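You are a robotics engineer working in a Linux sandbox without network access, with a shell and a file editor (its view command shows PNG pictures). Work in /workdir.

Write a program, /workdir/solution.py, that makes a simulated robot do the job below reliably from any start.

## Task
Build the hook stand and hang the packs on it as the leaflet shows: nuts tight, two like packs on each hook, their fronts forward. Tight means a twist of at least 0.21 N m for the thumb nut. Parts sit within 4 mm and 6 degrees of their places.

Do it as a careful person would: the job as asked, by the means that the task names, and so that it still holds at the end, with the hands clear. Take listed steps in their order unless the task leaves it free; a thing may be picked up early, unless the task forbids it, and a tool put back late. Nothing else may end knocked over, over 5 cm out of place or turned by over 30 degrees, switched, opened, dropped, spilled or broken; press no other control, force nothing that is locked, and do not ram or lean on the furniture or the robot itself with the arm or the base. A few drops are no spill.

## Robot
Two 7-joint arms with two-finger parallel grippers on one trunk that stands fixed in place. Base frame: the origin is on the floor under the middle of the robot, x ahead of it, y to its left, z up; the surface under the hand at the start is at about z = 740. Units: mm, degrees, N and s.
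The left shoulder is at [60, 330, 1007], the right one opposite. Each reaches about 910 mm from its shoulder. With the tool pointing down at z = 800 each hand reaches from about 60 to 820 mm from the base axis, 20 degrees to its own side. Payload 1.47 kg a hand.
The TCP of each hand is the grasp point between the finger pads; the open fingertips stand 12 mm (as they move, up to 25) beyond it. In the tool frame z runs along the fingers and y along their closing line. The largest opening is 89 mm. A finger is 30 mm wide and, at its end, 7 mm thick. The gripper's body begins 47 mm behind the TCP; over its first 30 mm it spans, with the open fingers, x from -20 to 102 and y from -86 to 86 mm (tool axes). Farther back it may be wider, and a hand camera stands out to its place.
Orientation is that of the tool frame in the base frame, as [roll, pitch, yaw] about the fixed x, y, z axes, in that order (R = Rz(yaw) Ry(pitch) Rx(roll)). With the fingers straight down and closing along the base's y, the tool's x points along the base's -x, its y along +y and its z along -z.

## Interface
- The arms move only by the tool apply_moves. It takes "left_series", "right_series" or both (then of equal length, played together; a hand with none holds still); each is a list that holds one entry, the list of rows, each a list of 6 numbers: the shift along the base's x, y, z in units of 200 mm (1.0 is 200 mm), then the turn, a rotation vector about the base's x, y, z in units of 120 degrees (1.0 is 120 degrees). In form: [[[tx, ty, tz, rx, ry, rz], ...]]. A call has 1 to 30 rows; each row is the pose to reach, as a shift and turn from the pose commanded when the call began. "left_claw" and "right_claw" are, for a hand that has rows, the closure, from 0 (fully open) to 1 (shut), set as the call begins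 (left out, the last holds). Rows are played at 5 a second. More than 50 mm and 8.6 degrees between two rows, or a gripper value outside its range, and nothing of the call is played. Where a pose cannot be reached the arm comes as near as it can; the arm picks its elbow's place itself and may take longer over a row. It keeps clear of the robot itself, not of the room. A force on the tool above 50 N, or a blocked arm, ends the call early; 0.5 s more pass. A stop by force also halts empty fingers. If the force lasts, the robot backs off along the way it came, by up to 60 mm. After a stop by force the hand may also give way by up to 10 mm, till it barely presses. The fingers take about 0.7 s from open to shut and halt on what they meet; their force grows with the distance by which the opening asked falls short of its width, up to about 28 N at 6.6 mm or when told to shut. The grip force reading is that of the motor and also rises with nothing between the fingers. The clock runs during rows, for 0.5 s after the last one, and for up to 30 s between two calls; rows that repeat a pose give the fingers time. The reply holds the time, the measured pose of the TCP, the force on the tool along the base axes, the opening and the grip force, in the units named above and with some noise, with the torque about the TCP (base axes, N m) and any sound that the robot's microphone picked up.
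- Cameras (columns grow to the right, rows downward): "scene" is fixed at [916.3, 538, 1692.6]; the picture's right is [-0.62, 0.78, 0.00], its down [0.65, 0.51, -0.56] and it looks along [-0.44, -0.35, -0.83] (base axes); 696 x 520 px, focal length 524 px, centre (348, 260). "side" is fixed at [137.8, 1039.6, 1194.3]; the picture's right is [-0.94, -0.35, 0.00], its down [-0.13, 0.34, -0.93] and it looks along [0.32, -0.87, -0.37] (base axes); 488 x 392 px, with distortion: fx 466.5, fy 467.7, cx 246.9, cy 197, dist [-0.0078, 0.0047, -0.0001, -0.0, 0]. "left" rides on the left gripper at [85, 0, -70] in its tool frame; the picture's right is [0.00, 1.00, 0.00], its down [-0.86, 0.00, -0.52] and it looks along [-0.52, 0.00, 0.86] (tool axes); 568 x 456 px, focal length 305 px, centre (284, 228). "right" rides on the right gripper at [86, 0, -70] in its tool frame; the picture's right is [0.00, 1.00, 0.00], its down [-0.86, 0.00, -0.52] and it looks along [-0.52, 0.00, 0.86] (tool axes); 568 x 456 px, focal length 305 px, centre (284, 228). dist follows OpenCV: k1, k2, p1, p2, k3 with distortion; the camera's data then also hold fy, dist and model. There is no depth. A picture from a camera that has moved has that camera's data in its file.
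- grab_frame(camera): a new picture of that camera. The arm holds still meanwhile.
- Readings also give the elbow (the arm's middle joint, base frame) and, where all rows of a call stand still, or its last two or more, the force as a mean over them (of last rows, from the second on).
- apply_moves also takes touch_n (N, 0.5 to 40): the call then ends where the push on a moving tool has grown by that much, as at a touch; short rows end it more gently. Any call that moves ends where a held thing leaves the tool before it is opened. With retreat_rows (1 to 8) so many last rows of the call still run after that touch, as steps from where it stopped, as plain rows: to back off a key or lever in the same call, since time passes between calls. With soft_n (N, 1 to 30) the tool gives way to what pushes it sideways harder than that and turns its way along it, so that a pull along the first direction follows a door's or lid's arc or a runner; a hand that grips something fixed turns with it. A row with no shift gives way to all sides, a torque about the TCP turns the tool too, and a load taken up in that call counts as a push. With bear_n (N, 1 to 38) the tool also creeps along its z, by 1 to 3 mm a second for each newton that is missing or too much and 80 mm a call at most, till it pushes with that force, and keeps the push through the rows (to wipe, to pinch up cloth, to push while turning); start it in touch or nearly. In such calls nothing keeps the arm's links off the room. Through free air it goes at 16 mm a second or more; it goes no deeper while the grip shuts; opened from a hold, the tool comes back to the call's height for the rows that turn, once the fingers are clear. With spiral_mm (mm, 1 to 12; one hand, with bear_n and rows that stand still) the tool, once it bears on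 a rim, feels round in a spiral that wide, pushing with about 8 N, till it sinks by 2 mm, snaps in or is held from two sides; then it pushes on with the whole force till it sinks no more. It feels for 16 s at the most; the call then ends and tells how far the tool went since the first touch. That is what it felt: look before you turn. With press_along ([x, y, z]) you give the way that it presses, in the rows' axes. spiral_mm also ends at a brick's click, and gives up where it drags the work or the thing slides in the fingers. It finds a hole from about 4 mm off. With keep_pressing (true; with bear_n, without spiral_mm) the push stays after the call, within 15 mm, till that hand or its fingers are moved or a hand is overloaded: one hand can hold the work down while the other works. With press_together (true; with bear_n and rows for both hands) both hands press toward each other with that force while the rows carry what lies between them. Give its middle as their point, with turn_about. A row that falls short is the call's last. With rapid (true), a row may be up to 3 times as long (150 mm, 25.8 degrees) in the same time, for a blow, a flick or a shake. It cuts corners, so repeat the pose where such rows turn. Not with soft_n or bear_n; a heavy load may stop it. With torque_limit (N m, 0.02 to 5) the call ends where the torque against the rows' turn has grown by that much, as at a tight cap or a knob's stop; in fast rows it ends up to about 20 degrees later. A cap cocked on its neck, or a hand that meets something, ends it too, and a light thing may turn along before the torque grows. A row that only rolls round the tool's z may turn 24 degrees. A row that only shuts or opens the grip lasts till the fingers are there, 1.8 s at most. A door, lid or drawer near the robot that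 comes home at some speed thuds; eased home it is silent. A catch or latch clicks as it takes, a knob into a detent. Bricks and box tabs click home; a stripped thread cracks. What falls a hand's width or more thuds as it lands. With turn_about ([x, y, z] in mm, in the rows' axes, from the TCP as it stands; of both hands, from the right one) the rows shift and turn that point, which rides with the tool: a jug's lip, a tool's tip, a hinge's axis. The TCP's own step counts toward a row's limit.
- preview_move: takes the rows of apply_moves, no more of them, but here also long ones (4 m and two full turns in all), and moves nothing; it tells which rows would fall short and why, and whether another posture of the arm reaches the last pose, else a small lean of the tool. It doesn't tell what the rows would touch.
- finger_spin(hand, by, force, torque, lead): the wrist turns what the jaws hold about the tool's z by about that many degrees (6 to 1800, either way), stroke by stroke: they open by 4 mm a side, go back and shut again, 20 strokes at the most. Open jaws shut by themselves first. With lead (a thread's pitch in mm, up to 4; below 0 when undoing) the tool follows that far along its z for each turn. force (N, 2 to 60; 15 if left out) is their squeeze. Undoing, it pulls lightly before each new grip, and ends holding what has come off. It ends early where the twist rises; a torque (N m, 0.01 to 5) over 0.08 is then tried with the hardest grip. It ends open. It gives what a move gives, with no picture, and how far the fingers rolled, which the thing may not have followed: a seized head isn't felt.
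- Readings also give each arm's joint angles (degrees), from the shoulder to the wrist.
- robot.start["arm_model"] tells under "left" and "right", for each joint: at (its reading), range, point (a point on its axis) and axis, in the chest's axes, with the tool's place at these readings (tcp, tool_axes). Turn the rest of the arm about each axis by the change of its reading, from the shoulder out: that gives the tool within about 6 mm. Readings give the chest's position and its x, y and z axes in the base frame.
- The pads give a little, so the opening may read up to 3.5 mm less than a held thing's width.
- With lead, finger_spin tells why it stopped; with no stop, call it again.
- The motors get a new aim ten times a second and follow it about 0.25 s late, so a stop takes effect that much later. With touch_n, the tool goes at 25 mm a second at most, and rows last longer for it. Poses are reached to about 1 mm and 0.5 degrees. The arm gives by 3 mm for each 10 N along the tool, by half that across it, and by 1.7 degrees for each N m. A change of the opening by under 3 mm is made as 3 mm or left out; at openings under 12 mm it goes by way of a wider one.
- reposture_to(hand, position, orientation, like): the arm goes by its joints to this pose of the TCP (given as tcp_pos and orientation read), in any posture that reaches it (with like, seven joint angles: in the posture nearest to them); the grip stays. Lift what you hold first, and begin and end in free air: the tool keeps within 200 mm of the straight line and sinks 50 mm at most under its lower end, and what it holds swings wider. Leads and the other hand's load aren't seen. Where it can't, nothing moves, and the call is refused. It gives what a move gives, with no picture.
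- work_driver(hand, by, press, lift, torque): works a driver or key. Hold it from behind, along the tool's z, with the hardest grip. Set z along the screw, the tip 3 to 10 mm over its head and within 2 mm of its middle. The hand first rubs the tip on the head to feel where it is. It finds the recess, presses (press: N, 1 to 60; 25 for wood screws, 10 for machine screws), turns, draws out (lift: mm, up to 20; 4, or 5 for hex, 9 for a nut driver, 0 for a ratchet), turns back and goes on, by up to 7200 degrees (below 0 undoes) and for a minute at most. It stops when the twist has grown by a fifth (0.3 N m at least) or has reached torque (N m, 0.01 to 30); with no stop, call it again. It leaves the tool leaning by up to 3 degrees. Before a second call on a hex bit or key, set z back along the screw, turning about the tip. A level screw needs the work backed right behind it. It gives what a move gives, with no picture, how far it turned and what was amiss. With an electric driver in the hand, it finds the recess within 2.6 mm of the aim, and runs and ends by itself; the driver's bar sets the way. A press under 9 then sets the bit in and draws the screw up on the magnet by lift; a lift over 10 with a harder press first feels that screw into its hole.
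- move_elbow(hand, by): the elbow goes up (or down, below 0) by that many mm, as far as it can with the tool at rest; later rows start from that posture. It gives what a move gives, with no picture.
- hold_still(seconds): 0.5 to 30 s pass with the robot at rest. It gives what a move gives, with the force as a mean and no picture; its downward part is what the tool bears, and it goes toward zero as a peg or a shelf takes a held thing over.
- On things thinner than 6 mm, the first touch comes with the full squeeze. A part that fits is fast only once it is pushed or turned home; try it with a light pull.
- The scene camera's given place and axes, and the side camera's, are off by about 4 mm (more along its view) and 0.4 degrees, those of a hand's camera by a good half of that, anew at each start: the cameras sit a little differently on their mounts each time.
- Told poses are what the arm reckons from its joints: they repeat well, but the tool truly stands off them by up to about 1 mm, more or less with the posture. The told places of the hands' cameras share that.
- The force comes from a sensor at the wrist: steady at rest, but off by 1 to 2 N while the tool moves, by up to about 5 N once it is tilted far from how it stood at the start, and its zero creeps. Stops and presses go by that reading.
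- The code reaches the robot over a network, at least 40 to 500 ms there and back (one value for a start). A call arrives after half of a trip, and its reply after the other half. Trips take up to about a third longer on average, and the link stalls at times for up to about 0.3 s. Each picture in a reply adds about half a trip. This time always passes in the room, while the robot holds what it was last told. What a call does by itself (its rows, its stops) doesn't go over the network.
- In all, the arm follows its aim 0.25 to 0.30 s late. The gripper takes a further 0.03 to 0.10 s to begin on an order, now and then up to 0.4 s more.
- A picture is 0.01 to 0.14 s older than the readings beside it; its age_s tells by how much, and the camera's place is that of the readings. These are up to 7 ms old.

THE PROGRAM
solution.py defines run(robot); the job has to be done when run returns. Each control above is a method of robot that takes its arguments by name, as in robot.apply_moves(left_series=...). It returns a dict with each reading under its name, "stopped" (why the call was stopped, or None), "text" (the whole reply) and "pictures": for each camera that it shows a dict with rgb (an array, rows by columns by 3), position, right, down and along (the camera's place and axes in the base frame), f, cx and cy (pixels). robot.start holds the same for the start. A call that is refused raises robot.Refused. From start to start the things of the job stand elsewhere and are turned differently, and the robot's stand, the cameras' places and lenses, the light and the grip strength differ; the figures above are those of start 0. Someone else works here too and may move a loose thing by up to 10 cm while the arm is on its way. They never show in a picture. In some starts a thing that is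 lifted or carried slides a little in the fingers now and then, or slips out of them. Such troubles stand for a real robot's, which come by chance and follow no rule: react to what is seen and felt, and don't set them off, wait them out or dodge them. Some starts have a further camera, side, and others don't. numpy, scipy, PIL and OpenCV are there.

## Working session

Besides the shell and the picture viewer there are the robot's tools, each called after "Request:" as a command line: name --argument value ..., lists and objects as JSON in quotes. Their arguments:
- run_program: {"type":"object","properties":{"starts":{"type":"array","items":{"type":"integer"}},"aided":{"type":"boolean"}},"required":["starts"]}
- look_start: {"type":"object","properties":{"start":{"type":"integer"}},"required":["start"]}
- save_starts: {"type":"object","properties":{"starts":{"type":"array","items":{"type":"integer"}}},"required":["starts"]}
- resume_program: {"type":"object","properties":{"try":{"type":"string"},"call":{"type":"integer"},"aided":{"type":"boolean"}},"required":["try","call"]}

Start 0 reads:
t: 0.0
left_tcp_pos: [402.0, 352.0, 1060.2]
left_orientation: [-179.9, 0.1, 180.0]
left_wrist_force: [0.0, 0.0, 0.0]
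left_wrist_torque: [0.0, 0.0, 0.0]
left_opening: 88.9
left_grasp_force: 0.0
left_joint angles: [-62.7, -40.1, 42.0, 125.6, 25.7, 86.7, 150.4]
left_elbow: [17.9, 173.2, 1256.2]
right_tcp_pos: [459.7, -53.7, 1044.9]
right_orientation: [179.9, 0.0, 180.0]
right_wrist_force: [0.0, 0.0, 0.0]
right_wrist_torque: [0.0, 0.0, 0.0]
right_opening: 88.9
right_grasp_force: 0.0
right_joint angles: [30.9, 1.2, 3.8, 102.8, 0.0, 76.0, -145.3]
right_elbow: [107.8, -297.0, 1299.1]
chest position: [0.2, 0.1, 1007.1]
chest axes: [[1.0, 0.0004, 0.0], [-0.0004, 1.0, 0.0], [0.0, 0.0, 1.0]]
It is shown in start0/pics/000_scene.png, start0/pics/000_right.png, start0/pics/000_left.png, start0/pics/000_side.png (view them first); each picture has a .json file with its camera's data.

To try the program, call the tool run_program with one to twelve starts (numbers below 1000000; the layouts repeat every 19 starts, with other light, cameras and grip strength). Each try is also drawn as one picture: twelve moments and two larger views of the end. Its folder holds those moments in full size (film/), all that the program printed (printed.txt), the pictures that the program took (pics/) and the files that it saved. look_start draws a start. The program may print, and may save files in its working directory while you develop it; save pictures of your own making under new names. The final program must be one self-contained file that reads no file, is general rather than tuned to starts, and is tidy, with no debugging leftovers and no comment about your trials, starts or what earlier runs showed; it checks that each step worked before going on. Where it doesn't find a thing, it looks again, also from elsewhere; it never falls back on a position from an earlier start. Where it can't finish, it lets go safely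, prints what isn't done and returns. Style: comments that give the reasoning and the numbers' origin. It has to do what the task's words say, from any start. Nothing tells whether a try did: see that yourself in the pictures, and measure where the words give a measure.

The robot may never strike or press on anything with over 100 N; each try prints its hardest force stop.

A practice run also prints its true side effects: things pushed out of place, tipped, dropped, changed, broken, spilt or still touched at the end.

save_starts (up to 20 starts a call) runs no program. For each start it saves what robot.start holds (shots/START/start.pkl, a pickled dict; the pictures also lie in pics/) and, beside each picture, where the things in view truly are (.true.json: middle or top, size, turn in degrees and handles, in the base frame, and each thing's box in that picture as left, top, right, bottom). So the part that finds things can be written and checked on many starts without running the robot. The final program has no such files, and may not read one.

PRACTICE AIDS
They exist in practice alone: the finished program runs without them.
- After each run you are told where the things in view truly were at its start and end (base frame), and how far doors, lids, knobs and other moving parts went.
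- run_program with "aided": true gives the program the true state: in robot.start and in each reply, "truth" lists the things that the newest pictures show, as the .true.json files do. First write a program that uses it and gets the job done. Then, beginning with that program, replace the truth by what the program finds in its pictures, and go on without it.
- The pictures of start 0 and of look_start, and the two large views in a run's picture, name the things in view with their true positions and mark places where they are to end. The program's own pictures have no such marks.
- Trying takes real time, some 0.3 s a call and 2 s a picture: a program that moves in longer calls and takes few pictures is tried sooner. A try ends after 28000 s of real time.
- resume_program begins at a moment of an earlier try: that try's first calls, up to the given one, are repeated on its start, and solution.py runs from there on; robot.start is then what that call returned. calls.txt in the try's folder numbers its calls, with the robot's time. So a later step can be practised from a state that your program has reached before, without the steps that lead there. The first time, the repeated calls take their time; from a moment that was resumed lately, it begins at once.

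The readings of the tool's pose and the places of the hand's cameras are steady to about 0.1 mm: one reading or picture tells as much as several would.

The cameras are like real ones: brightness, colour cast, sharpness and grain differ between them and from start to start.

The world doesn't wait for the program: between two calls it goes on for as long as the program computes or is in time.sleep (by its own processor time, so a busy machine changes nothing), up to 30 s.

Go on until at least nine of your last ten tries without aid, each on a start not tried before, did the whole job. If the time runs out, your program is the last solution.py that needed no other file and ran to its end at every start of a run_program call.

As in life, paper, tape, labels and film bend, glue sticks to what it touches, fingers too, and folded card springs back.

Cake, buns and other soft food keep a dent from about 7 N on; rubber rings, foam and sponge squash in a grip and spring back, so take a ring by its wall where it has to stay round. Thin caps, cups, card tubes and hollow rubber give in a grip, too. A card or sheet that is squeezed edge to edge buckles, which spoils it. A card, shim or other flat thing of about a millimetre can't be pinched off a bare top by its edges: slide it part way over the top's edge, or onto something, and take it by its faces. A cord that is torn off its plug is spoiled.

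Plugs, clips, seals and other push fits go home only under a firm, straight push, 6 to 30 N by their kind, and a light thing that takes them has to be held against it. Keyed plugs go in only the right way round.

```bash
cd /workdir; ls -laR . | head -50; cat start0/pics/*.json; nproc; python3 -V; pip list 2>/dev/null
```

```text
.:
total 16
drwxr-xr-x  4 agent agent 4096 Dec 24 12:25 .
drwxr-xr-x 22 root  root  4096 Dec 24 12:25 ..
drwxr-xr-x  2 agent agent 4096 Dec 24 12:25 pics
drwxr-xr-x  3 agent agent 4096 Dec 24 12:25 start0

./pics:
total 8
drwxr-xr-x 2 agent agent 4096 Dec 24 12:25 .
drwxr-xr-x 4 agent agent 4096 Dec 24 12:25 ..

./start0:
total 12
drwxr-xr-x 3 agent agent 4096 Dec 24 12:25 .
drwxr-xr-x 4 agent agent 4096 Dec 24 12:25 ..
drwxr-xr-x 2 agent agent 4096 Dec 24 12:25 pics

./start0/pics:
total 1428
drwxr-xr-x 2 agent agent   4096 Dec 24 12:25 .
drwxr-xr-x 3 agent agent   4096 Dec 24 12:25 ..
-rw-r--r-- 1 agent agent    194 Jan  1  1970 000_left.json
-rw-r--r-- 1 agent agent 330438 Jan  1  1970 000_left.png
-rw-r--r-- 1 agent agent    194 Jan  1  1970 000_right.json
-rw-r--r-- 1 agent agent 351353 Jan  1  1970 000_right.png
-rw-r--r-- 1 agent agent    195 Jan  1  1970 000_scene.json
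-rw-r--r-- 1 agent agent 477438 Jan  1  1970 000_scene.png
-rw-r--r-- 1 agent agent    274 Jan  1  1970 000_side.json
-rw-r--r-- 1 agent agent 271517 Jan  1  1970 000_side.png
{"position": [317.3, 352.2, 1128.9], "right": [0.0006, 1.0, -0.0027], "down": [0.8544, 0.0009, 0.5196], "along": [0.5196, -0.0026, -0.8544], "f": 304.8, "cx": 284.0, "cy": 228.0, "age_s": 0.028}{"position": [374.2, -53.8, 1114.7], "right": [0.0017, 1.0, 0.0006], "down": [0.8553, -0.0018, 0.5181], "along": [0.5181, -0.0003, -0.8553], "f": 304.8, "cx": 284.0, "cy": 228.0, "age_s": 0.039}{"position": [916.3, 538.0, 1692.6], "right": [-0.6218, 0.7832, 0.0], "down": [0.6467, 0.5134, -0.564], "along": [-0.4417, -0.3507, -0.8258], "f": 524.5, "cx": 348.0, "cy": 260.0, "age_s": 0.077}{"position": [137.8, 1039.6, 1194.3], "right": [-0.9379, -0.3469, 0.0], "down": [-0.1276, 0.345, -0.9299], "along": [0.3225, -0.8722, -0.3678], "f": 466.5, "cx": 246.9, "cy": 197.0, "fy": 467.7, "dist": [-0.0078, 0.0047, -0.0001, -0.0, 0], "model": "radial", "age_s": 0.058}2
Python 3.13.15
```

View /workdir/start0/pics/000_scene.png

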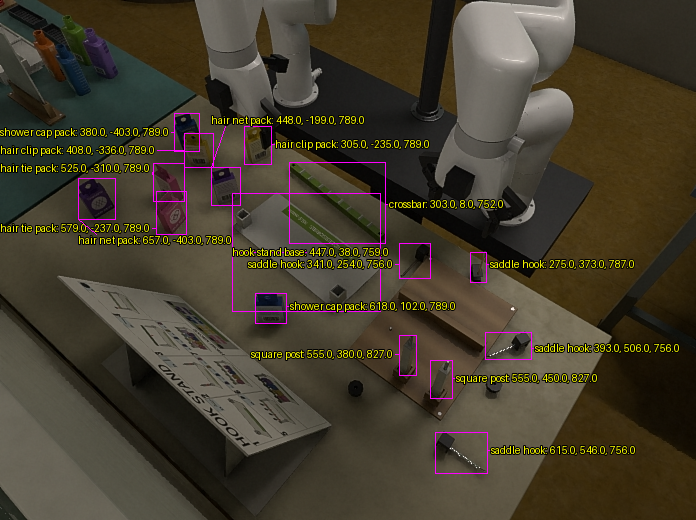

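View /workdir/start0/pics/000_right.png

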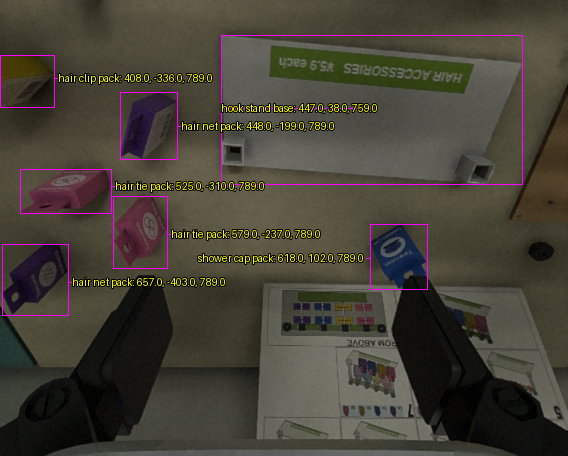

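View /workdir/start0/pics/000_left.png

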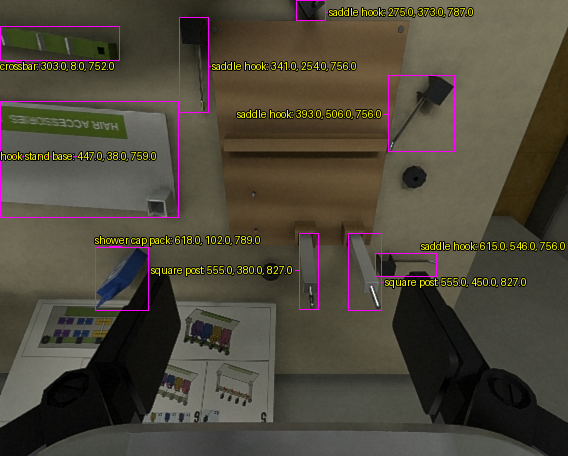

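View /workdir/start0/pics/000_side.png

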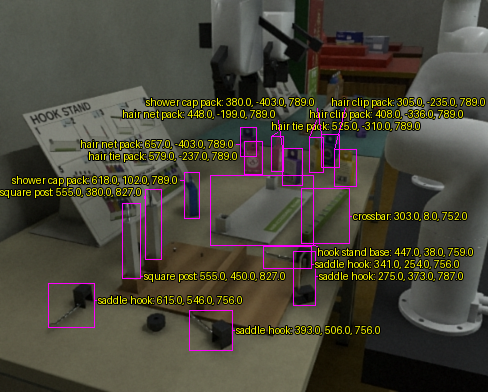

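Request:
save_starts --starts '[0,1,2,3,4,5,6,7,8,9,10,11,12,13,14,15,16,17,18]'

```text
shots/0: start.pkl, pics/000_scene.true.json, pics/000_right.true.json, pics/000_left.true.json, pics/000_side.true.json
shots/1: start.pkl, pics/000_scene.true.json, pics/000_right.true.json, pics/000_left.true.json, pics/000_side.true.json
shots/2: start.pkl, pics/000_scene.true.json, pics/000_right.true.json, pics/000_left.true.json, pics/000_side.true.json
shots/3: start.pkl, pics/000_scene.true.json, pics/000_right.true.json, pics/000_left.true.json, pics/000_side.true.json
shots/4: start.pkl, pics/000_scene.true.json, pics/000_right.true.json, pics/000_left.true.json, pics/000_side.true.json
shots/5: start.pkl, pics/000_scene.true.json, pics/000_right.true.json, pics/000_left.true.json, pics/000_side.true.json
shots/6: start.pkl, pics/000_scene.true.json, pics/000_right.true.json, pics/000_left.true.json, pics/000_side.true.json
shots/7: start.pkl, pics/000_scene.true.json, pics/000_right.true.json, pics/000_left.true.json, pics/000_side.true.json
shots/8: start.pkl, pics/000_scene.true.json, pics/000_right.true.json, pics/000_left.true.json, pics/000_side.true.json
shots/9: start.pkl, pics/000_scene.true.json, pics/000_right.true.json, pics/000_left.true.json, pics/000_side.true.json
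shots/10: start.pkl, pics/000_scene.true.json, pics/000_right.true.json, pics/000_left.true.json, pics/000_side.true.json
shots/11: start.pkl, pics/000_scene.true.json, pics/000_right.true.json, pics/000_left.true.json, pics/000_side.true.json
shots/12: start.pkl, pics/000_scene.true.json, pics/000_right.true.json, pics/000_left.true.json, pics/000_side.true.json
shots/13: start.pkl, pics/000_scene.true.json, pics/000_right.true.json, pics/000_left.true.json, pics/000_side.true.json
shots/14: start.pkl, pics/000_scene.true.json, pics/000_right.true.json, pics/000_left.true.json, pics/000_side.true.json
shots/15: start.pkl, pics/000_scene.true.json, pics/000_right.true.json, pics/000_left.true.json, pics/000_side.true.json
shots/16: start.pkl, pics/000_scene.true.json, pics/000_right.true.json, pics/000_left.true.json, pics/000_side.true.json
shots/17: start.pkl, pics/000_scene.true.json, pics/000_right.true.json, pics/000_left.true.json, pics/000_side.true.json
shots/18: start.pkl, pics/000_scene.true.json, pics/000_right.true.json, pics/000_left.true.json, pics/000_side.true.json
```

Request:
look_start --start 1

```text
t: 0.0
left_tcp_pos: [444.3, 129.6, 985.9]
left_orientation: [180.0, 0.0, -179.9]
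left_wrist_force: [0.0, 0.0, 0.0]
left_wrist_torque: [0.0, 0.0, 0.0]
left_opening: 88.8
left_grasp_force: 0.1
left_joint angles: [41.9, -7.7, -13.7, 122.0, -2.0, 65.6, -150.8]
left_elbow: [77.0, 332.2, 1303.9]
right_tcp_pos: [403.0, -226.3, 1051.2]
right_orientation: [-180.0, 0.0, -179.9]
right_wrist_force: [0.0, 0.0, 0.0]
right_wrist_torque: [0.0, 0.0, 0.0]
right_opening: 88.8
right_grasp_force: 0.0
right_joint angles: [77.2, -37.3, -44.9, 124.7, -25.5, 84.2, -138.6]
right_elbow: [63.0, -482.1, 1263.2]
chest position: [-0.0, 0.0, 1007.0]
chest axes: [[1.0, 0.0004, 0.0], [-0.0004, 1.0, 0.0], [0.0, 0.0, 1.0]]
pictures: runs/002_start1/pics/000_scene.png, runs/002_start1/pics/000_right.png, runs/002_start1/pics/000_left.png, runs/002_start1/pics/000_side.png
```

```bash
cd /workdir; ls shots/0 shots/0/pics; cat shots/0/pics/000_scene.true.json; echo; python3 -c "
import pickle
d=pickle.load(open('shots/0/start.pkl','rb'))
for k,v in d.items():
    if k!='pictures': print(k,v)
for k,v in d['pictures'].items(): print(k,{a:(b if a!='rgb' else b.shape) for a,b in v.items()})
"; python3 -c "import cv2,scipy,numpy;print(cv2.__version__,scipy.__version__,numpy.__version__)"; which gcc g++ cc; free -g
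```

```text
shots/0:
pics
start.pkl

shots/0/pics:
000_left.json
000_left.png
000_left.true.json
000_right.json
000_right.png
000_right.true.json
000_scene.json
000_scene.png
000_scene.true.json
000_side.json
000_side.png
000_side.true.json
{"time_s": 0.0, "things": [{"name": "hook stand base", "centre": [447.0, 38.0, 759.0], "size": [324.0, 140.0, 39.0], "yaw": -94.0, "tilt": 0, "foot_top_z": [740.0, 779.0], "box": [232, 193, 380, 311]}, {"name": "square post", "centre": [555.0, 450.0, 827.0], "size": [16.0, 16.0, 159.0], "yaw": -90.0, "tilt": 0, "foot_top_z": [748.0, 907.0], "box": [430, 360, 452, 398]}, {"name": "square post", "centre": [555.0, 380.0, 827.0], "size": [16.0, 16.0, 159.0], "yaw": -90.0, "tilt": 0, "foot_top_z": [748.0, 907.0], "box": [399, 335, 416, 375]}, {"name": "crossbar", "centre": [303.0, 8.0, 752.0], "size": [308.0, 16.0, 24.0], "yaw": 83.0, "tilt": 0, "foot_top_z": [740.0, 764.0], "box": [289, 162, 385, 243]}, {"name": "saddle hook", "centre": [393.0, 506.0, 756.0], "size": [20.0, 95.0, 32.0], "yaw": 62.0, "tilt": 0, "foot_top_z": [740.0, 772.0], "box": [485, 332, 531, 359]}, {"name": "hair tie pack", "centre": [525.0, -310.0, 789.0], "size": [52.0, 22.0, 98.0], "yaw": -88.0, "tilt": 0, "foot_top_z": [740.0, 838.0], "box": [153, 163, 184, 201]}, {"name": "hair tie pack", "centre": [579.0, -237.0, 789.0], "size": [52.0, 22.0, 98.0], "yaw": -169.0, "tilt": 0, "foot_top_z": [740.0, 838.0], "box": [156, 191, 186, 234]}, {"name": "saddle hook", "centre": [275.0, 373.0, 787.0], "size": [20.0, 95.0, 32.0], "yaw": 128.0, "tilt": 90, "foot_top_z": [740.0, 835.0], "box": [470, 252, 486, 282]}, {"name": "hair clip pack", "centre": [408.0, -336.0, 789.0], "size": [52.0, 22.0, 98.0], "yaw": -56.0, "tilt": 0, "foot_top_z": [740.0, 838.0], "box": [184, 133, 213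, 167]}, {"name": "hair clip pack", "centre": [305.0, -235.0, 789.0], "size": [52.0, 22.0, 98.0], "yaw": -17.0, "tilt": 0, "foot_top_z": [740.0, 838.0], "box": [244, 126, 271, 164]}, {"name": "saddle hook", "centre": [615.0, 546.0, 756.0], "size": [20.0, 95.0, 32.0], "yaw": -179.0, "tilt": 0, "foot_top_z": [740.0, 772.0], "box": [435, 432, 487, 473]}, {"name": "shower cap pack", "centre": [380.0, -403.0, 789.0], "size": [52.0, 22.0, 98.0], "yaw": 156.0, "tilt": 0, "foot_top_z": [740.0, 838.0], "box": [174, 113, 199, 151]}, {"name": "shower cap pack", "centre": [618.0, 102.0, 789.0], "size": [52.0, 22.0, 98.0], "yaw": -51.0, "tilt": 0, "foot_top_z": [740.0, 838.0], "box": [255, 293, 286, 323]}, {"name": "saddle hook", "centre": [341.0, 254.0, 756.0], "size": [20.0, 95.0, 32.0], "yaw": 88.0, "tilt": 0, "foot_top_z": [740.0, 772.0], "box": [399, 243, 430, 278]}, {"name": "hair net pack", "centre": [657.0, -403.0, 789.0], "size": [52.0, 22.0, 98.0], "yaw": 173.0, "tilt": 0, "foot_top_z": [740.0, 838.0], "box": [78, 178, 115, 219]}, {"name": "hair net pack", "centre": [448.0, -199.0, 789.0], "size": [52.0, 22.0, 98.0], "yaw": -28.0, "tilt": 0, "foot_top_z": [740.0, 838.0], "box": [211, 167, 240, 205]}]}
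stopped None
text t: 0.0
left_tcp_pos: [402.0, 352.0, 1060.2]
left_orientation: [-179.9, 0.1, 180.0]
left_wrist_force: [0.0, 0.0, 0.0]
left_wrist_torque: [0.0, 0.0, 0.0]
left_opening: 88.9
left_grasp_force: 0.0
left_joint angles: [-62.7, -40.1, 42.0, 125.6, 25.7, 86.7, 150.4]
left_elbow: [17.9, 173.2, 1256.2]
right_tcp_pos: [459.7, -53.7, 1044.9]
right_orientation: [179.9, 0.0, 180.0]
right_wrist_force: [0.0, 0.0, 0.0]
right_wrist_torque: [0.0, 0.0, 0.0]
right_opening: 88.9
right_grasp_force: 0.0
right_joint angles: [30.9, 1.2, 3.8, 102.8, 0.0, 76.0, -145.3]
right_elbow: [107.8, -297.0, 1299.1]
chest position: [0.2, 0.1, 1007.1]
chest axes: [[1.0, 0.0004, 0.0], [-0.0004, 1.0, 0.0], [0.0, 0.0, 1.0]]
t 0.0
left_tcp_pos [402.0, 352.0, 1060.2]
left_orientation [-179.9, 0.1, 180.0]
left_wrist_force [0.0, 0.0, 0.0]
left_wrist_torque [0.0, 0.0, 0.0]
left_opening 88.9
left_grasp_force 0.0
left_joint angles [-62.7, -40.1, 42.0, 125.6, 25.7, 86.7, 150.4]
left_elbow [17.9, 173.2, 1256.2]
right_tcp_pos [459.7, -53.7, 1044.9]
right_orientation [179.9, 0.0, 180.0]
right_wrist_force [0.0, 0.0, 0.0]
right_wrist_torque [0.0, 0.0, 0.0]
right_opening 88.9
right_grasp_force 0.0
right_joint angles [30.9, 1.2, 3.8, 102.8, 0.0, 76.0, -145.3]
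right_elbow [107.8, -297.0, 1299.1]
chest position [0.2, 0.1, 1007.1]
chest axes [[1.0, 0.0004, 0.0], [-0.0004, 1.0, 0.0], [0.0, 0.0, 1.0]]
arm_model {'left': {'at': [-62.67, -40.1, 42.0, 125.58, 25.72, 86.73, 150.37], 'range': [[-175.0, 175.0], [-116.0, 118.0], [-175.0, 175.0], [-3.0, 181.0], [-175.0, 175.0], [-95.0, 178.0], [-175.0, 175.0]], 'point': [[60.0, 330.0, 0.0], [60.0, 330.0, 0.0], [-26.7, 162.4, 224.1], [18.3, 172.7, 249.3], [335.4, 314.7, 299.9], [335.4, 314.7, 299.9], [401.7, 352.1, 203.0]], 'axis': [[0.0, 0.0, -1.0], [-0.8883, 0.4592, 0.0], [0.2958, 0.5722, -0.7649], [-0.4251, 0.7959, 0.431], [-0.8678, -0.4937, 0.0558], [-0.4946, 0.8691, -0.0026], [-0.0023, 0.0017, 1.0]], 'slides': [False, False, False, False, False, False, False], 'tcp': [402.0, 351.9, 53.2], 'tool_axes': [[-1.0, -0.0003, -0.0023], [-0.0003, 1.0, -0.0017], [0.0023, -0.0017, -1.0]]}, 'right': {'at': [30.86, 1.17, 3.79, 102.78, -0.04, 75.99, -145.28], 'range': [[-175.0, 175.0], [-116.0, 118.0], [-175.0, 175.0], [-3.0, 181.0], [-175.0, 175.0], [-95.0, 178.0], [-175.0, 175.0]], 'point': [[60.0, -330.0, 0.0], [60.0, -330.0, 0.0], [65.1, -326.9, 292.9], [108.3, -297.1, 291.9], [397.1, -97.4, 284.5], [397.1, -97.4, 284.5], [459.7, -54.1, 187.6]], 'axis': [[0.0, 0.0, 1.0], [-0.513, 0.8584, 0.0], [0.0175, 0.0105, 0.9998], [-0.5686, 0.8226, 0.0014], [0.7982, 0.5521, -0.2411], [-0.5687, 0.8225, 0.0007], [0.0004, 0.0011, -1.0]], 'slides': [False, False, False, False, False, False, False], 'tcp': [459.7, -53.9, 37.8], 'tool_axes': [[-1.0, 0.0011, -0.0004], [0.0011, 1.0, 0.0011], [0.0004, 0.0011, -1.0]]}}
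scene {'position': array([ 916.3,  538. , 1692.6]), 'right': array([-0.6218,  0.7832,  0.    ]), 'down': array([ 0.6467,  0.5134, -0.564 ]), 'along': array([-0.4417, -0.3507, -0.8258]), 'f': 524.5, 'cx': 348.0, 'cy': 260.0, 'age_s': 0.077, 'rgb': (520, 696, 3)}
right {'position': array([ 374.2,  -53.8, 1114.7]), 'right': array([1.7e-03, 1.0e+00, 6.0e-04]), 'down': array([ 0.8553, -0.0018,  0.5181]), 'along': array([ 5.181e-01, -3.000e-04, -8.553e-01]), 'f': 304.8, 'cx': 284.0, 'cy': 228.0, 'age_s': 0.039, 'rgb': (456, 568, 3)}
left {'position': array([ 317.3,  352.2, 1128.9]), 'right': array([ 6.0e-04,  1.0e+00, -2.7e-03]), 'down': array([0.8544, 0.0009, 0.5196]), 'along': array([ 0.5196, -0.0026, -0.8544]), 'f': 304.8, 'cx': 284.0, 'cy': 228.0, 'age_s': 0.028, 'rgb': (456, 568, 3)}
side {'position': array([ 137.8, 1039.6, 1194.3]), 'right': array([-0.9379, -0.3469,  0.    ]), 'down': array([-0.1276,  0.345 , -0.9299]), 'along': array([ 0.3225, -0.8722, -0.3678]), 'f': 466.5, 'cx': 246.9, 'cy': 197.0, 'fy': 467.7, 'dist': array([-0.0078,  0.0047, -0.0001, -0.    ,  0.    ]), 'model': 'radial', 'age_s': 0.058, 'rgb': (392, 488, 3)}
4.12.0 1.16.1 2.3.5
               total        used        free      shared  buff/cache   available
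Mem:               3           0           3           0           0           3
Swap:              0           0           0which: no gcc in (/usr/local/sbin:/usr/local/bin:/usr/sbin:/usr/bin:/sbin:/bin)
which: no g++ in (/usr/local/sbin:/usr/local/bin:/usr/sbin:/usr/bin:/sbin:/bin)
which: no cc in (/usr/local/sbin:/usr/local/bin:/usr/sbin:/usr/bin:/sbin:/bin)
```

View /workdir/runs/002_start1/pics/000_scene.png

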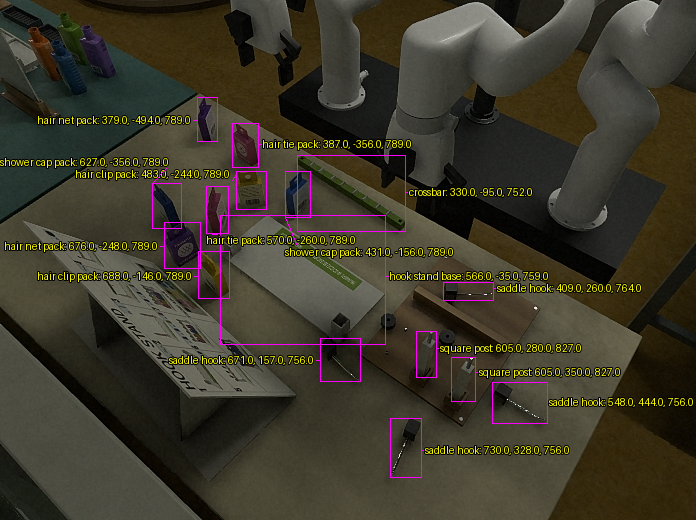

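```bash
cd /workdir; cat > mont.py <<'E'
import pickle,cv2,numpy as np,sys
def g(im,gam=0.65):
    return (255*(im/255.)**gam).astype(np.uint8)
for b in range(4):
    ims=[]
    for s in range(b*6,min(19,b*6+6)):
        d=pickle.load(open(f'shots/{s}/start.pkl','rb'))
        im=g(d['pictures']['scene']['rgb'])[:,:,::-1].copy()
        cv2.putText(im,str(s),(10,30),0,1,(0,255,255),2)
        ims.append(im)
    if not ims: break
    while len(ims)<6: ims.append(ims[0]*0)
    cv2.imwrite(f'/tmp/m{b}.png',np.vstack([np.hstack(ims[:3]),np.hstack(ims[3:])]))
E
python3 mont.py; python3 - <<'E'
import json,glob,pickle
for s in range(19):
    T={}
    for f in glob.glob(f'/workdir/shots/{s}/pics/*.true.json'):
        for t in json.load(open(f))['things']:
            T[(t['name'],tuple(t['centre']))]=t
    d=pickle.load(open(f'/workdir/shots/{s}/start.pkl','rb'))
    print('START',s,list(d['pictures']),d['pictures']['scene']['position'],d['left_tcp_pos'],d['right_tcp_pos'])
    print('  '+'; '.join(f"{k[0][:9]} {[int(c) for c in k[1]]} y{int(t['yaw'])}"+(f" t{t['tilt']}" if t['tilt'] else '') for k,t in sorted(T.items())))
    if s==0: print({k[0]:t['size'] for k,t in T.items()})
    else:
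        print('   ',{k[0][:9]:t['size'] for k,t in T.items() if t['size'] not in ([324,140,39],[16,16,159],[308,16,24],[20,95,32],[52,22,98])})
E
```

```text
START 0 ['scene', 'right', 'left', 'side'] [ 916.3  538.  1692.6] [402.0, 352.0, 1060.2] [459.7, -53.7, 1044.9]
  crossbar [303, 8, 752] y83; hair clip [305, -235, 789] y-17; hair clip [408, -336, 789] y-56; hair net  [448, -199, 789] y-28; hair net  [657, -403, 789] y173; hair tie  [525, -310, 789] y-88; hair tie  [579, -237, 789] y-169; hook stan [447, 38, 759] y-94; saddle ho [275, 373, 787] y128 t90; saddle ho [341, 254, 756] y88; saddle ho [393, 506, 756] y62; saddle ho [615, 546, 756] y-179; shower ca [380, -403, 789] y156; shower ca [618, 102, 789] y-51; square po [555, 380, 827] y-90; square po [555, 450, 827] y-90
{'hook stand base': [324.0, 140.0, 39.0], 'square post': [16.0, 16.0, 159.0], 'crossbar': [308.0, 16.0, 24.0], 'saddle hook': [20.0, 95.0, 32.0], 'hair tie pack': [52.0, 22.0, 98.0], 'hair clip pack': [52.0, 22.0, 98.0], 'shower cap pack': [52.0, 22.0, 98.0], 'hair net pack': [52.0, 22.0, 98.0]}
START 1 ['scene', 'right', 'left', 'side'] [ 995.2  426.6 1630.8] [444.3, 129.6, 985.9] [403.0, -226.3, 1051.2]
  crossbar [330, -95, 752] y-94; hair clip [483, -244, 789] y-42; hair clip [688, -146, 789] y-99; hair net  [379, -494, 789] y29; hair net  [676, -248, 789] y171; hair tie  [387, -356, 789] y85; hair tie  [570, -260, 789] y33; hook stan [566, -35, 759] y-92; saddle ho [409, 260, 764] y-145; saddle ho [548, 444, 756] y-178; saddle ho [671, 157, 756] y171; saddle ho [730, 328, 756] y101; shower ca [431, -156, 789] y2; shower ca [627, -356, 789] y-102; square po [605, 280, 827] y-90; square po [605, 350, 827] y-90
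    {}
START 2 ['scene', 'right', 'left', 'side'] [ 993.7  509.8 1634.2] [488.0, 98.1, 1030.7] [379.2, -264.6, 1076.5]
  crossbar [390, -137, 752] y-88; hair clip [442, -542, 789] y25; hair clip [652, -282, 789] y104; hair net  [474, -360, 789] y-167; hair net  [529, -433, 789] y-94; hair tie  [442, -426, 789] y3; hair tie  [586, -350, 789] y-68; hook stan [529, -79, 759] y-87; saddle ho [331, -13, 756] y176; saddle ho [484, 178, 764] y-130; saddle ho [585, 413, 756] y-140; saddle ho [701, 213, 756] y82; shower ca [596, -442, 789] y-58; shower ca [688, -457, 789] y-10; square po [605, 230, 827] y-90; square po [605, 300, 827] y-90
    {}
START 3 ['scene', 'right', 'left', 'side'] [ 914.  -229.6 1715. ] [458.1, 66.2, 1019.6] [424.5, -281.2, 1082.8]
  crossbar [318, -61, 752] y-91; hair clip [564, -63, 789] y-107; hair clip [605, -473, 789] y-172; hair net  [388, -312, 789] y141; hair net  [599, -128, 789] y21; hair tie  [491, -334, 789] y126; hair tie  [556, -397, 789] y131; hook stan [430, -61, 759] y-93; saddle ho [276, 31, 756] y-6; saddle ho [325, 183, 764] y23; saddle ho [523, 413, 756] y-90; saddle ho [604, 13, 756] y86; shower ca [262, -175, 789] y-50; shower ca [453, -437, 789] y80; square po [555, 280, 827] y-90; square po [555, 350, 827] y-90
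    {}
START 4 ['scene', 'right', 'left', 'side'] [ 389.5 -817.6 1643.3] [368.6, 132.8, 1073.6] [339.8, -616.9, 1057.3]
  crossbar [517, -2, 752] y-91; hair clip [438, -172, 789] y-120; hair clip [534, -324, 789] y123; hair net  [624, -252, 789] y137; hair net  [646, -422, 789] y-62; hair tie  [653, -353, 789] y166; hair tie  [741, -462, 789] y164; hook stan [615, -40, 759] y-90; saddle ho [409, 289, 756] y-147; saddle ho [647, 425, 756] y136; saddle ho [733, 99, 756] y-8; saddle ho [754, -32, 756] y81; shower ca [461, -527, 789] y18; shower ca [709, -277, 789] y165; square po [705, 280, 827] y-90; square po [705, 350, 827] y-90
    {}
START 5 ['scene', 'right', 'left', 'side'] [ 886.  -333.1 1690.3] [426.5, 179.9, 1031.8] [368.7, -133.1, 1081.8]
  crossbar [340, -48, 752] y-85; hair clip [279, -149, 789] y121; hair clip [467, -259, 789] y92; hair net  [527, -241, 789] y93; hair net  [596, -2, 789] y106; hair tie  [343, -252, 789] y75; hair tie  [364, -436, 789] y-152; hook stan [462, 30, 759] y-89; saddle ho [260, 232, 756] y-174; saddle ho [397, 303, 764] y103; saddle ho [440, 403, 764] y-115; saddle ho [524, 507, 756] y-125; shower ca [400, -323, 789] y124; shower ca [443, -199, 789] y166; square po [555, 330, 827] y-90; square po [555, 400, 827] y-90
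    {}
START 6 ['scene', 'right', 'left', 'side'] [ 862.1  549.2 1468.2] [459.4, 56.9, 999.3] [388.5, -250.8, 1067.3]
  crossbar [365, -44, 752] y-91; hair clip [380, -430, 789] y-7; hair clip [632, -277, 789] y1; hair net  [337, -512, 789] y142; hair net  [591, -366, 789] y-49; hair tie  [337, -276, 789] y142; hair tie  [484, -473, 789] y165; hook stan [468, -75, 759] y-93; saddle ho [269, 182, 756] y-10; saddle ho [300, 332, 764] y-163; saddle ho [384, 200, 772] y-90 t2; saddle ho [632, 128, 756] y-40; shower ca [518, -283, 789] y-136; shower ca [592, -449, 789] y16; square po [555, 230, 827] y-90; square po [555, 300, 827] y-90
    {}
START 7 ['scene', 'right', 'left', 'side'] [ 874.2  620.6 1539.8] [441.1, 140.0, 1036.4] [416.4, -202.1, 1043.4]
  crossbar [407, -91, 752] y-80; hair clip [718, -381, 789] y109; hair clip [732, -265, 789] y-5; hair net  [605, -307, 789] y174; hair net  [715, -155, 789] y143; hair tie  [503, -502, 789] y-114; hair tie  [521, -401, 789] y-126; hook stan [544, -77, 759] y-86; saddle ho [455, 177, 764] y15; saddle ho [672, 391, 756] y-152; saddle ho [732, 100, 756] y177; saddle ho [734, 260, 756] y80; shower ca [453, -413, 789] y-171; shower ca [711, -82, 789] y73; square po [655, 230, 827] y-90; square po [655, 300, 827] y-90
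    {}
START 8 ['scene', 'right', 'left', 'side'] [ 730.6  684.9 1439.3] [433.6, 161.6, 1045.4] [465.5, -243.4, 979.4]
  crossbar [256, 78, 752] y-76; hair clip [366, -388, 789] y173; hair clip [599, -420, 789] y6; hair net  [308, -116, 789] y-57; hair net  [342, -499, 789] y61; hair tie  [256, -464, 789] y143; hair tie  [544, -224, 789] y56; hook stan [438, -18, 759] y-91; saddle ho [318, 328, 764] y-134; saddle ho [426, 262, 764] y115; saddle ho [428, 364, 764] y5 t10; saddle ho [556, -31, 756] y-4; shower ca [332, -320, 789] y-108; shower ca [428, -287, 789] y-96; square po [505, 280, 827] y-90; square po [505, 350, 827] y-90
    {}
START 9 ['scene', 'right', 'left', 'side'] [ 142.8  653.6 1956.8] [451.9, 98.6, 1047.5] [460.2, -355.1, 1073.2]
  crossbar [410, -82, 752] y-90; hair clip [522, -592, 789] y-92; hair clip [524, -485, 789] y-32; hair net  [739, -539, 789] y103; hair net  [794, -364, 789] y89; hair tie  [488, -426, 789] y176; hair tie  [589, -373, 789] y118; hook stan [585, -105, 759] y65; saddle ho [391, 271, 764] y-34; saddle ho [463, 112, 758] y-104 t3; saddle ho [516, 330, 764] y95; saddle ho [743, 200, 756] y-15; shower ca [360, -490, 789] y124; shower ca [490, -361, 789] y-107; square po [655, 230, 827] y-90; square po [655, 300, 827] y-90
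    {}
START 10 ['scene', 'right', 'left', 'side'] [ 753.7  526.1 1650.6] [385.1, 70.0, 1054.2] [443.6, -255.8, 1016.7]
  crossbar [364, -75, 752] y104; hair clip [619, -368, 789] y-62; hair clip [628, -263, 789] y-36; hair net  [412, -626, 789] y-21; hair net  [662, -481, 789] y-14; hair tie  [383, -426, 789] y-41; hair tie  [589, -469, 789] y81; hook stan [515, -90, 759] y-90; saddle ho [438, 213, 764] y27; saddle ho [493, 405, 756] y-105; saddle ho [647, -91, 756] y89; saddle ho [705, 216, 756] y-180; shower ca [413, -518, 789] y-100; shower ca [523, -564, 789] y18; square po [605, 230, 827] y-90; square po [605, 300, 827] y-90
    {}
START 11 ['scene', 'right', 'left', 'side'] [ 179.8  703.9 1421.7] [453.0, 95.0, 1014.1] [489.3, -308.7, 994.3]
  crossbar [277, -85, 752] y83; hair clip [358, -205, 789] y-103; hair clip [530, -253, 789] y141; hair net  [438, -464, 789] y176; hair net  [610, -230, 789] y-47; hair tie  [339, -513, 789] y-137; hair tie  [377, -411, 789] y-21; hook stan [465, -40, 759] y-90; saddle ho [330, 141, 756] y94; saddle ho [354, 19, 756] y158; saddle ho [477, 255, 764] y-115; saddle ho [586, 91, 756] y166; shower ca [312, -306, 789] y177; shower ca [484, -341, 789] y82; square po [555, 280, 827] y-90; square po [555, 350, 827] y-90
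    {}
START 12 ['scene', 'right', 'left', 'side'] [ 434.7 -772.8 1688. ] [434.0, 161.2, 1006.0] [414.6, -205.9, 1057.1]
  crossbar [419, 35, 752] y-95; hair clip [452, -374, 789] y-107; hair clip [663, -287, 789] y-177; hair net  [447, -612, 789] y57; hair net  [766, -431, 789] y-87; hair tie  [482, -273, 789] y-148; hair tie  [609, -472, 789] y-28; hook stan [696, -66, 759] y110; saddle ho [492, 274, 764] y-178; saddle ho [514, -119, 756] y-140; saddle ho [605, 228, 764] y-147; saddle ho [780, 264, 756] y18; shower ca [489, -222, 789] y0; shower ca [715, -606, 789] y104; square po [705, 230, 827] y-90; square po [705, 300, 827] y-90
    {}
START 13 ['scene', 'right', 'left', 'side'] [   1.9 1101.4 1582.7] [410.2, 214.3, 1041.3] [578.4, -246.3, 994.4]
  crossbar [441, 31, 752] y-94; hair clip [613, -291, 789] y85; hair clip [709, 62, 789] y97; hair net  [434, -173, 789] y173; hair net  [497, -106, 789] y-95; hair tie  [479, -414, 789] y-5; hair tie  [544, -481, 789] y-69; hook stan [600, -59, 759] y-91; saddle ho [422, 483, 750] y91 t90; saddle ho [571, 315, 764] y18; saddle ho [643, 190, 756] y-105; saddle ho [677, 272, 764] y86; shower ca [383, -300, 789] y-122; shower ca [396, -233, 789] y172; square po [655, 330, 827] y-90; square po [655, 400, 827] y-90
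    {}
START 14 ['scene', 'right', 'left', 'side'] [ 799.4  663.  1477.1] [447.5, 117.6, 1011.9] [413.2, -208.0, 1027.8]
  crossbar [304, -202, 752] y-75; hair clip [429, -328, 789] y5; hair clip [502, -225, 789] y-150; hair net  [295, -454, 789] y-171; hair net  [467, -565, 789] y-65; hair tie  [337, -532, 789] y-51; hair tie  [675, -411, 789] y-106; hook stan [441, -22, 759] y-90; saddle ho [263, 194, 750] y-130 t90; saddle ho [383, 431, 756] y-133; saddle ho [466, 324, 764] y-142; saddle ho [604, 400, 756] y-97; shower ca [504, -357, 789] y31; shower ca [645, -314, 789] y115; square po [555, 280, 827] y-90; square po [555, 350, 827] y-90
    {}
START 15 ['scene', 'right', 'left', 'side'] [ 371.6  730.7 1991.3] [587.5, 217.1, 977.6] [461.9, -324.6, 981.5]
  crossbar [313, -74, 752] y89; hair clip [432, -289, 789] y-152; hair clip [583, -201, 789] y130; hair net  [300, -464, 789] y-140; hair net  [621, -377, 789] y144; hair tie  [309, -361, 789] y-100; hair tie  [511, -348, 789] y144; hook stan [444, -77, 759] y-90; saddle ho [439, 141, 764] y-120; saddle ho [476, 298, 764] y93; saddle ho [617, 375, 756] y75; saddle ho [639, 224, 756] y12; shower ca [292, -277, 789] y-45; shower ca [450, -505, 789] y-151; square po [555, 230, 827] y-90; square po [555, 300, 827] y-90
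    {}
START 16 ['scene', 'right', 'left', 'side'] [1081.3  165.3 1707.7] [586.8, 194.4, 982.7] [409.8, -214.0, 1068.2]
  crossbar [384, -34, 752] y76; hair clip [506, -254, 789] y-176; hair clip [530, -340, 789] y-43; hair net  [423, -426, 789] y114; hair net  [643, -385, 789] y126; hair tie  [369, -336, 789] y101; hair tie  [626, -248, 789] y15; hook stan [561, -20, 759] y-87; saddle ho [481, 311, 764] y87; saddle ho [521, 234, 764] y-62; saddle ho [521, 434, 764] y-156; saddle ho [634, 467, 756] y55; shower ca [510, -494, 789] y-20; shower ca [607, -313, 789] y42; square po [605, 330, 827] y-90; square po [605, 400, 827] y-90
    {}
START 17 ['scene', 'right', 'left', 'side'] [ 273.8  866.  1487.6] [427.4, 177.8, 1072.8] [423.3, -186.5, 1070.3]
  crossbar [296, 47, 752] y102; hair clip [330, -222, 789] y95; hair clip [578, -181, 789] y-9; hair net  [298, -304, 789] y69; hair net  [673, -368, 789] y72; hair tie  [458, -321, 789] y-29; hair tie  [493, -194, 789] y-127; hook stan [507, -70, 759] y1; saddle ho [323, 310, 764] y12; saddle ho [412, 182, 756] y-118; saddle ho [433, 432, 764] y90; saddle ho [608, 504, 756] y143; shower ca [264, -211, 789] y-164; shower ca [542, -453, 789] y-65; square po [555, 330, 827] y-90; square po [555, 400, 827] y-90
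    {}
START 18 ['scene', 'right', 'left', 'side'] [ 992.5 -353.4 1706.6] [454.8, 84.6, 992.9] [420.1, -329.5, 1045.7]
  crossbar [365, -90, 752] y-90; hair clip [380, -309, 789] y-1; hair clip [571, -310, 789] y134; hair net  [465, -389, 789] y-98; hair net  [687, -429, 789] y72; hair tie  [576, -384, 789] y-136; hair tie  [591, -457, 789] y115; hook stan [553, -72, 759] y131; saddle ho [305, 35, 756] y-154; saddle ho [450, 274, 764] y102; saddle ho [569, 384, 756] y59; saddle ho [616, 170, 764] y63; shower ca [357, -500, 789] y-4; shower ca [426, -578, 789] y-81; square po [605, 230, 827] y-90; square po [605, 300, 827] y-90
    {}
```

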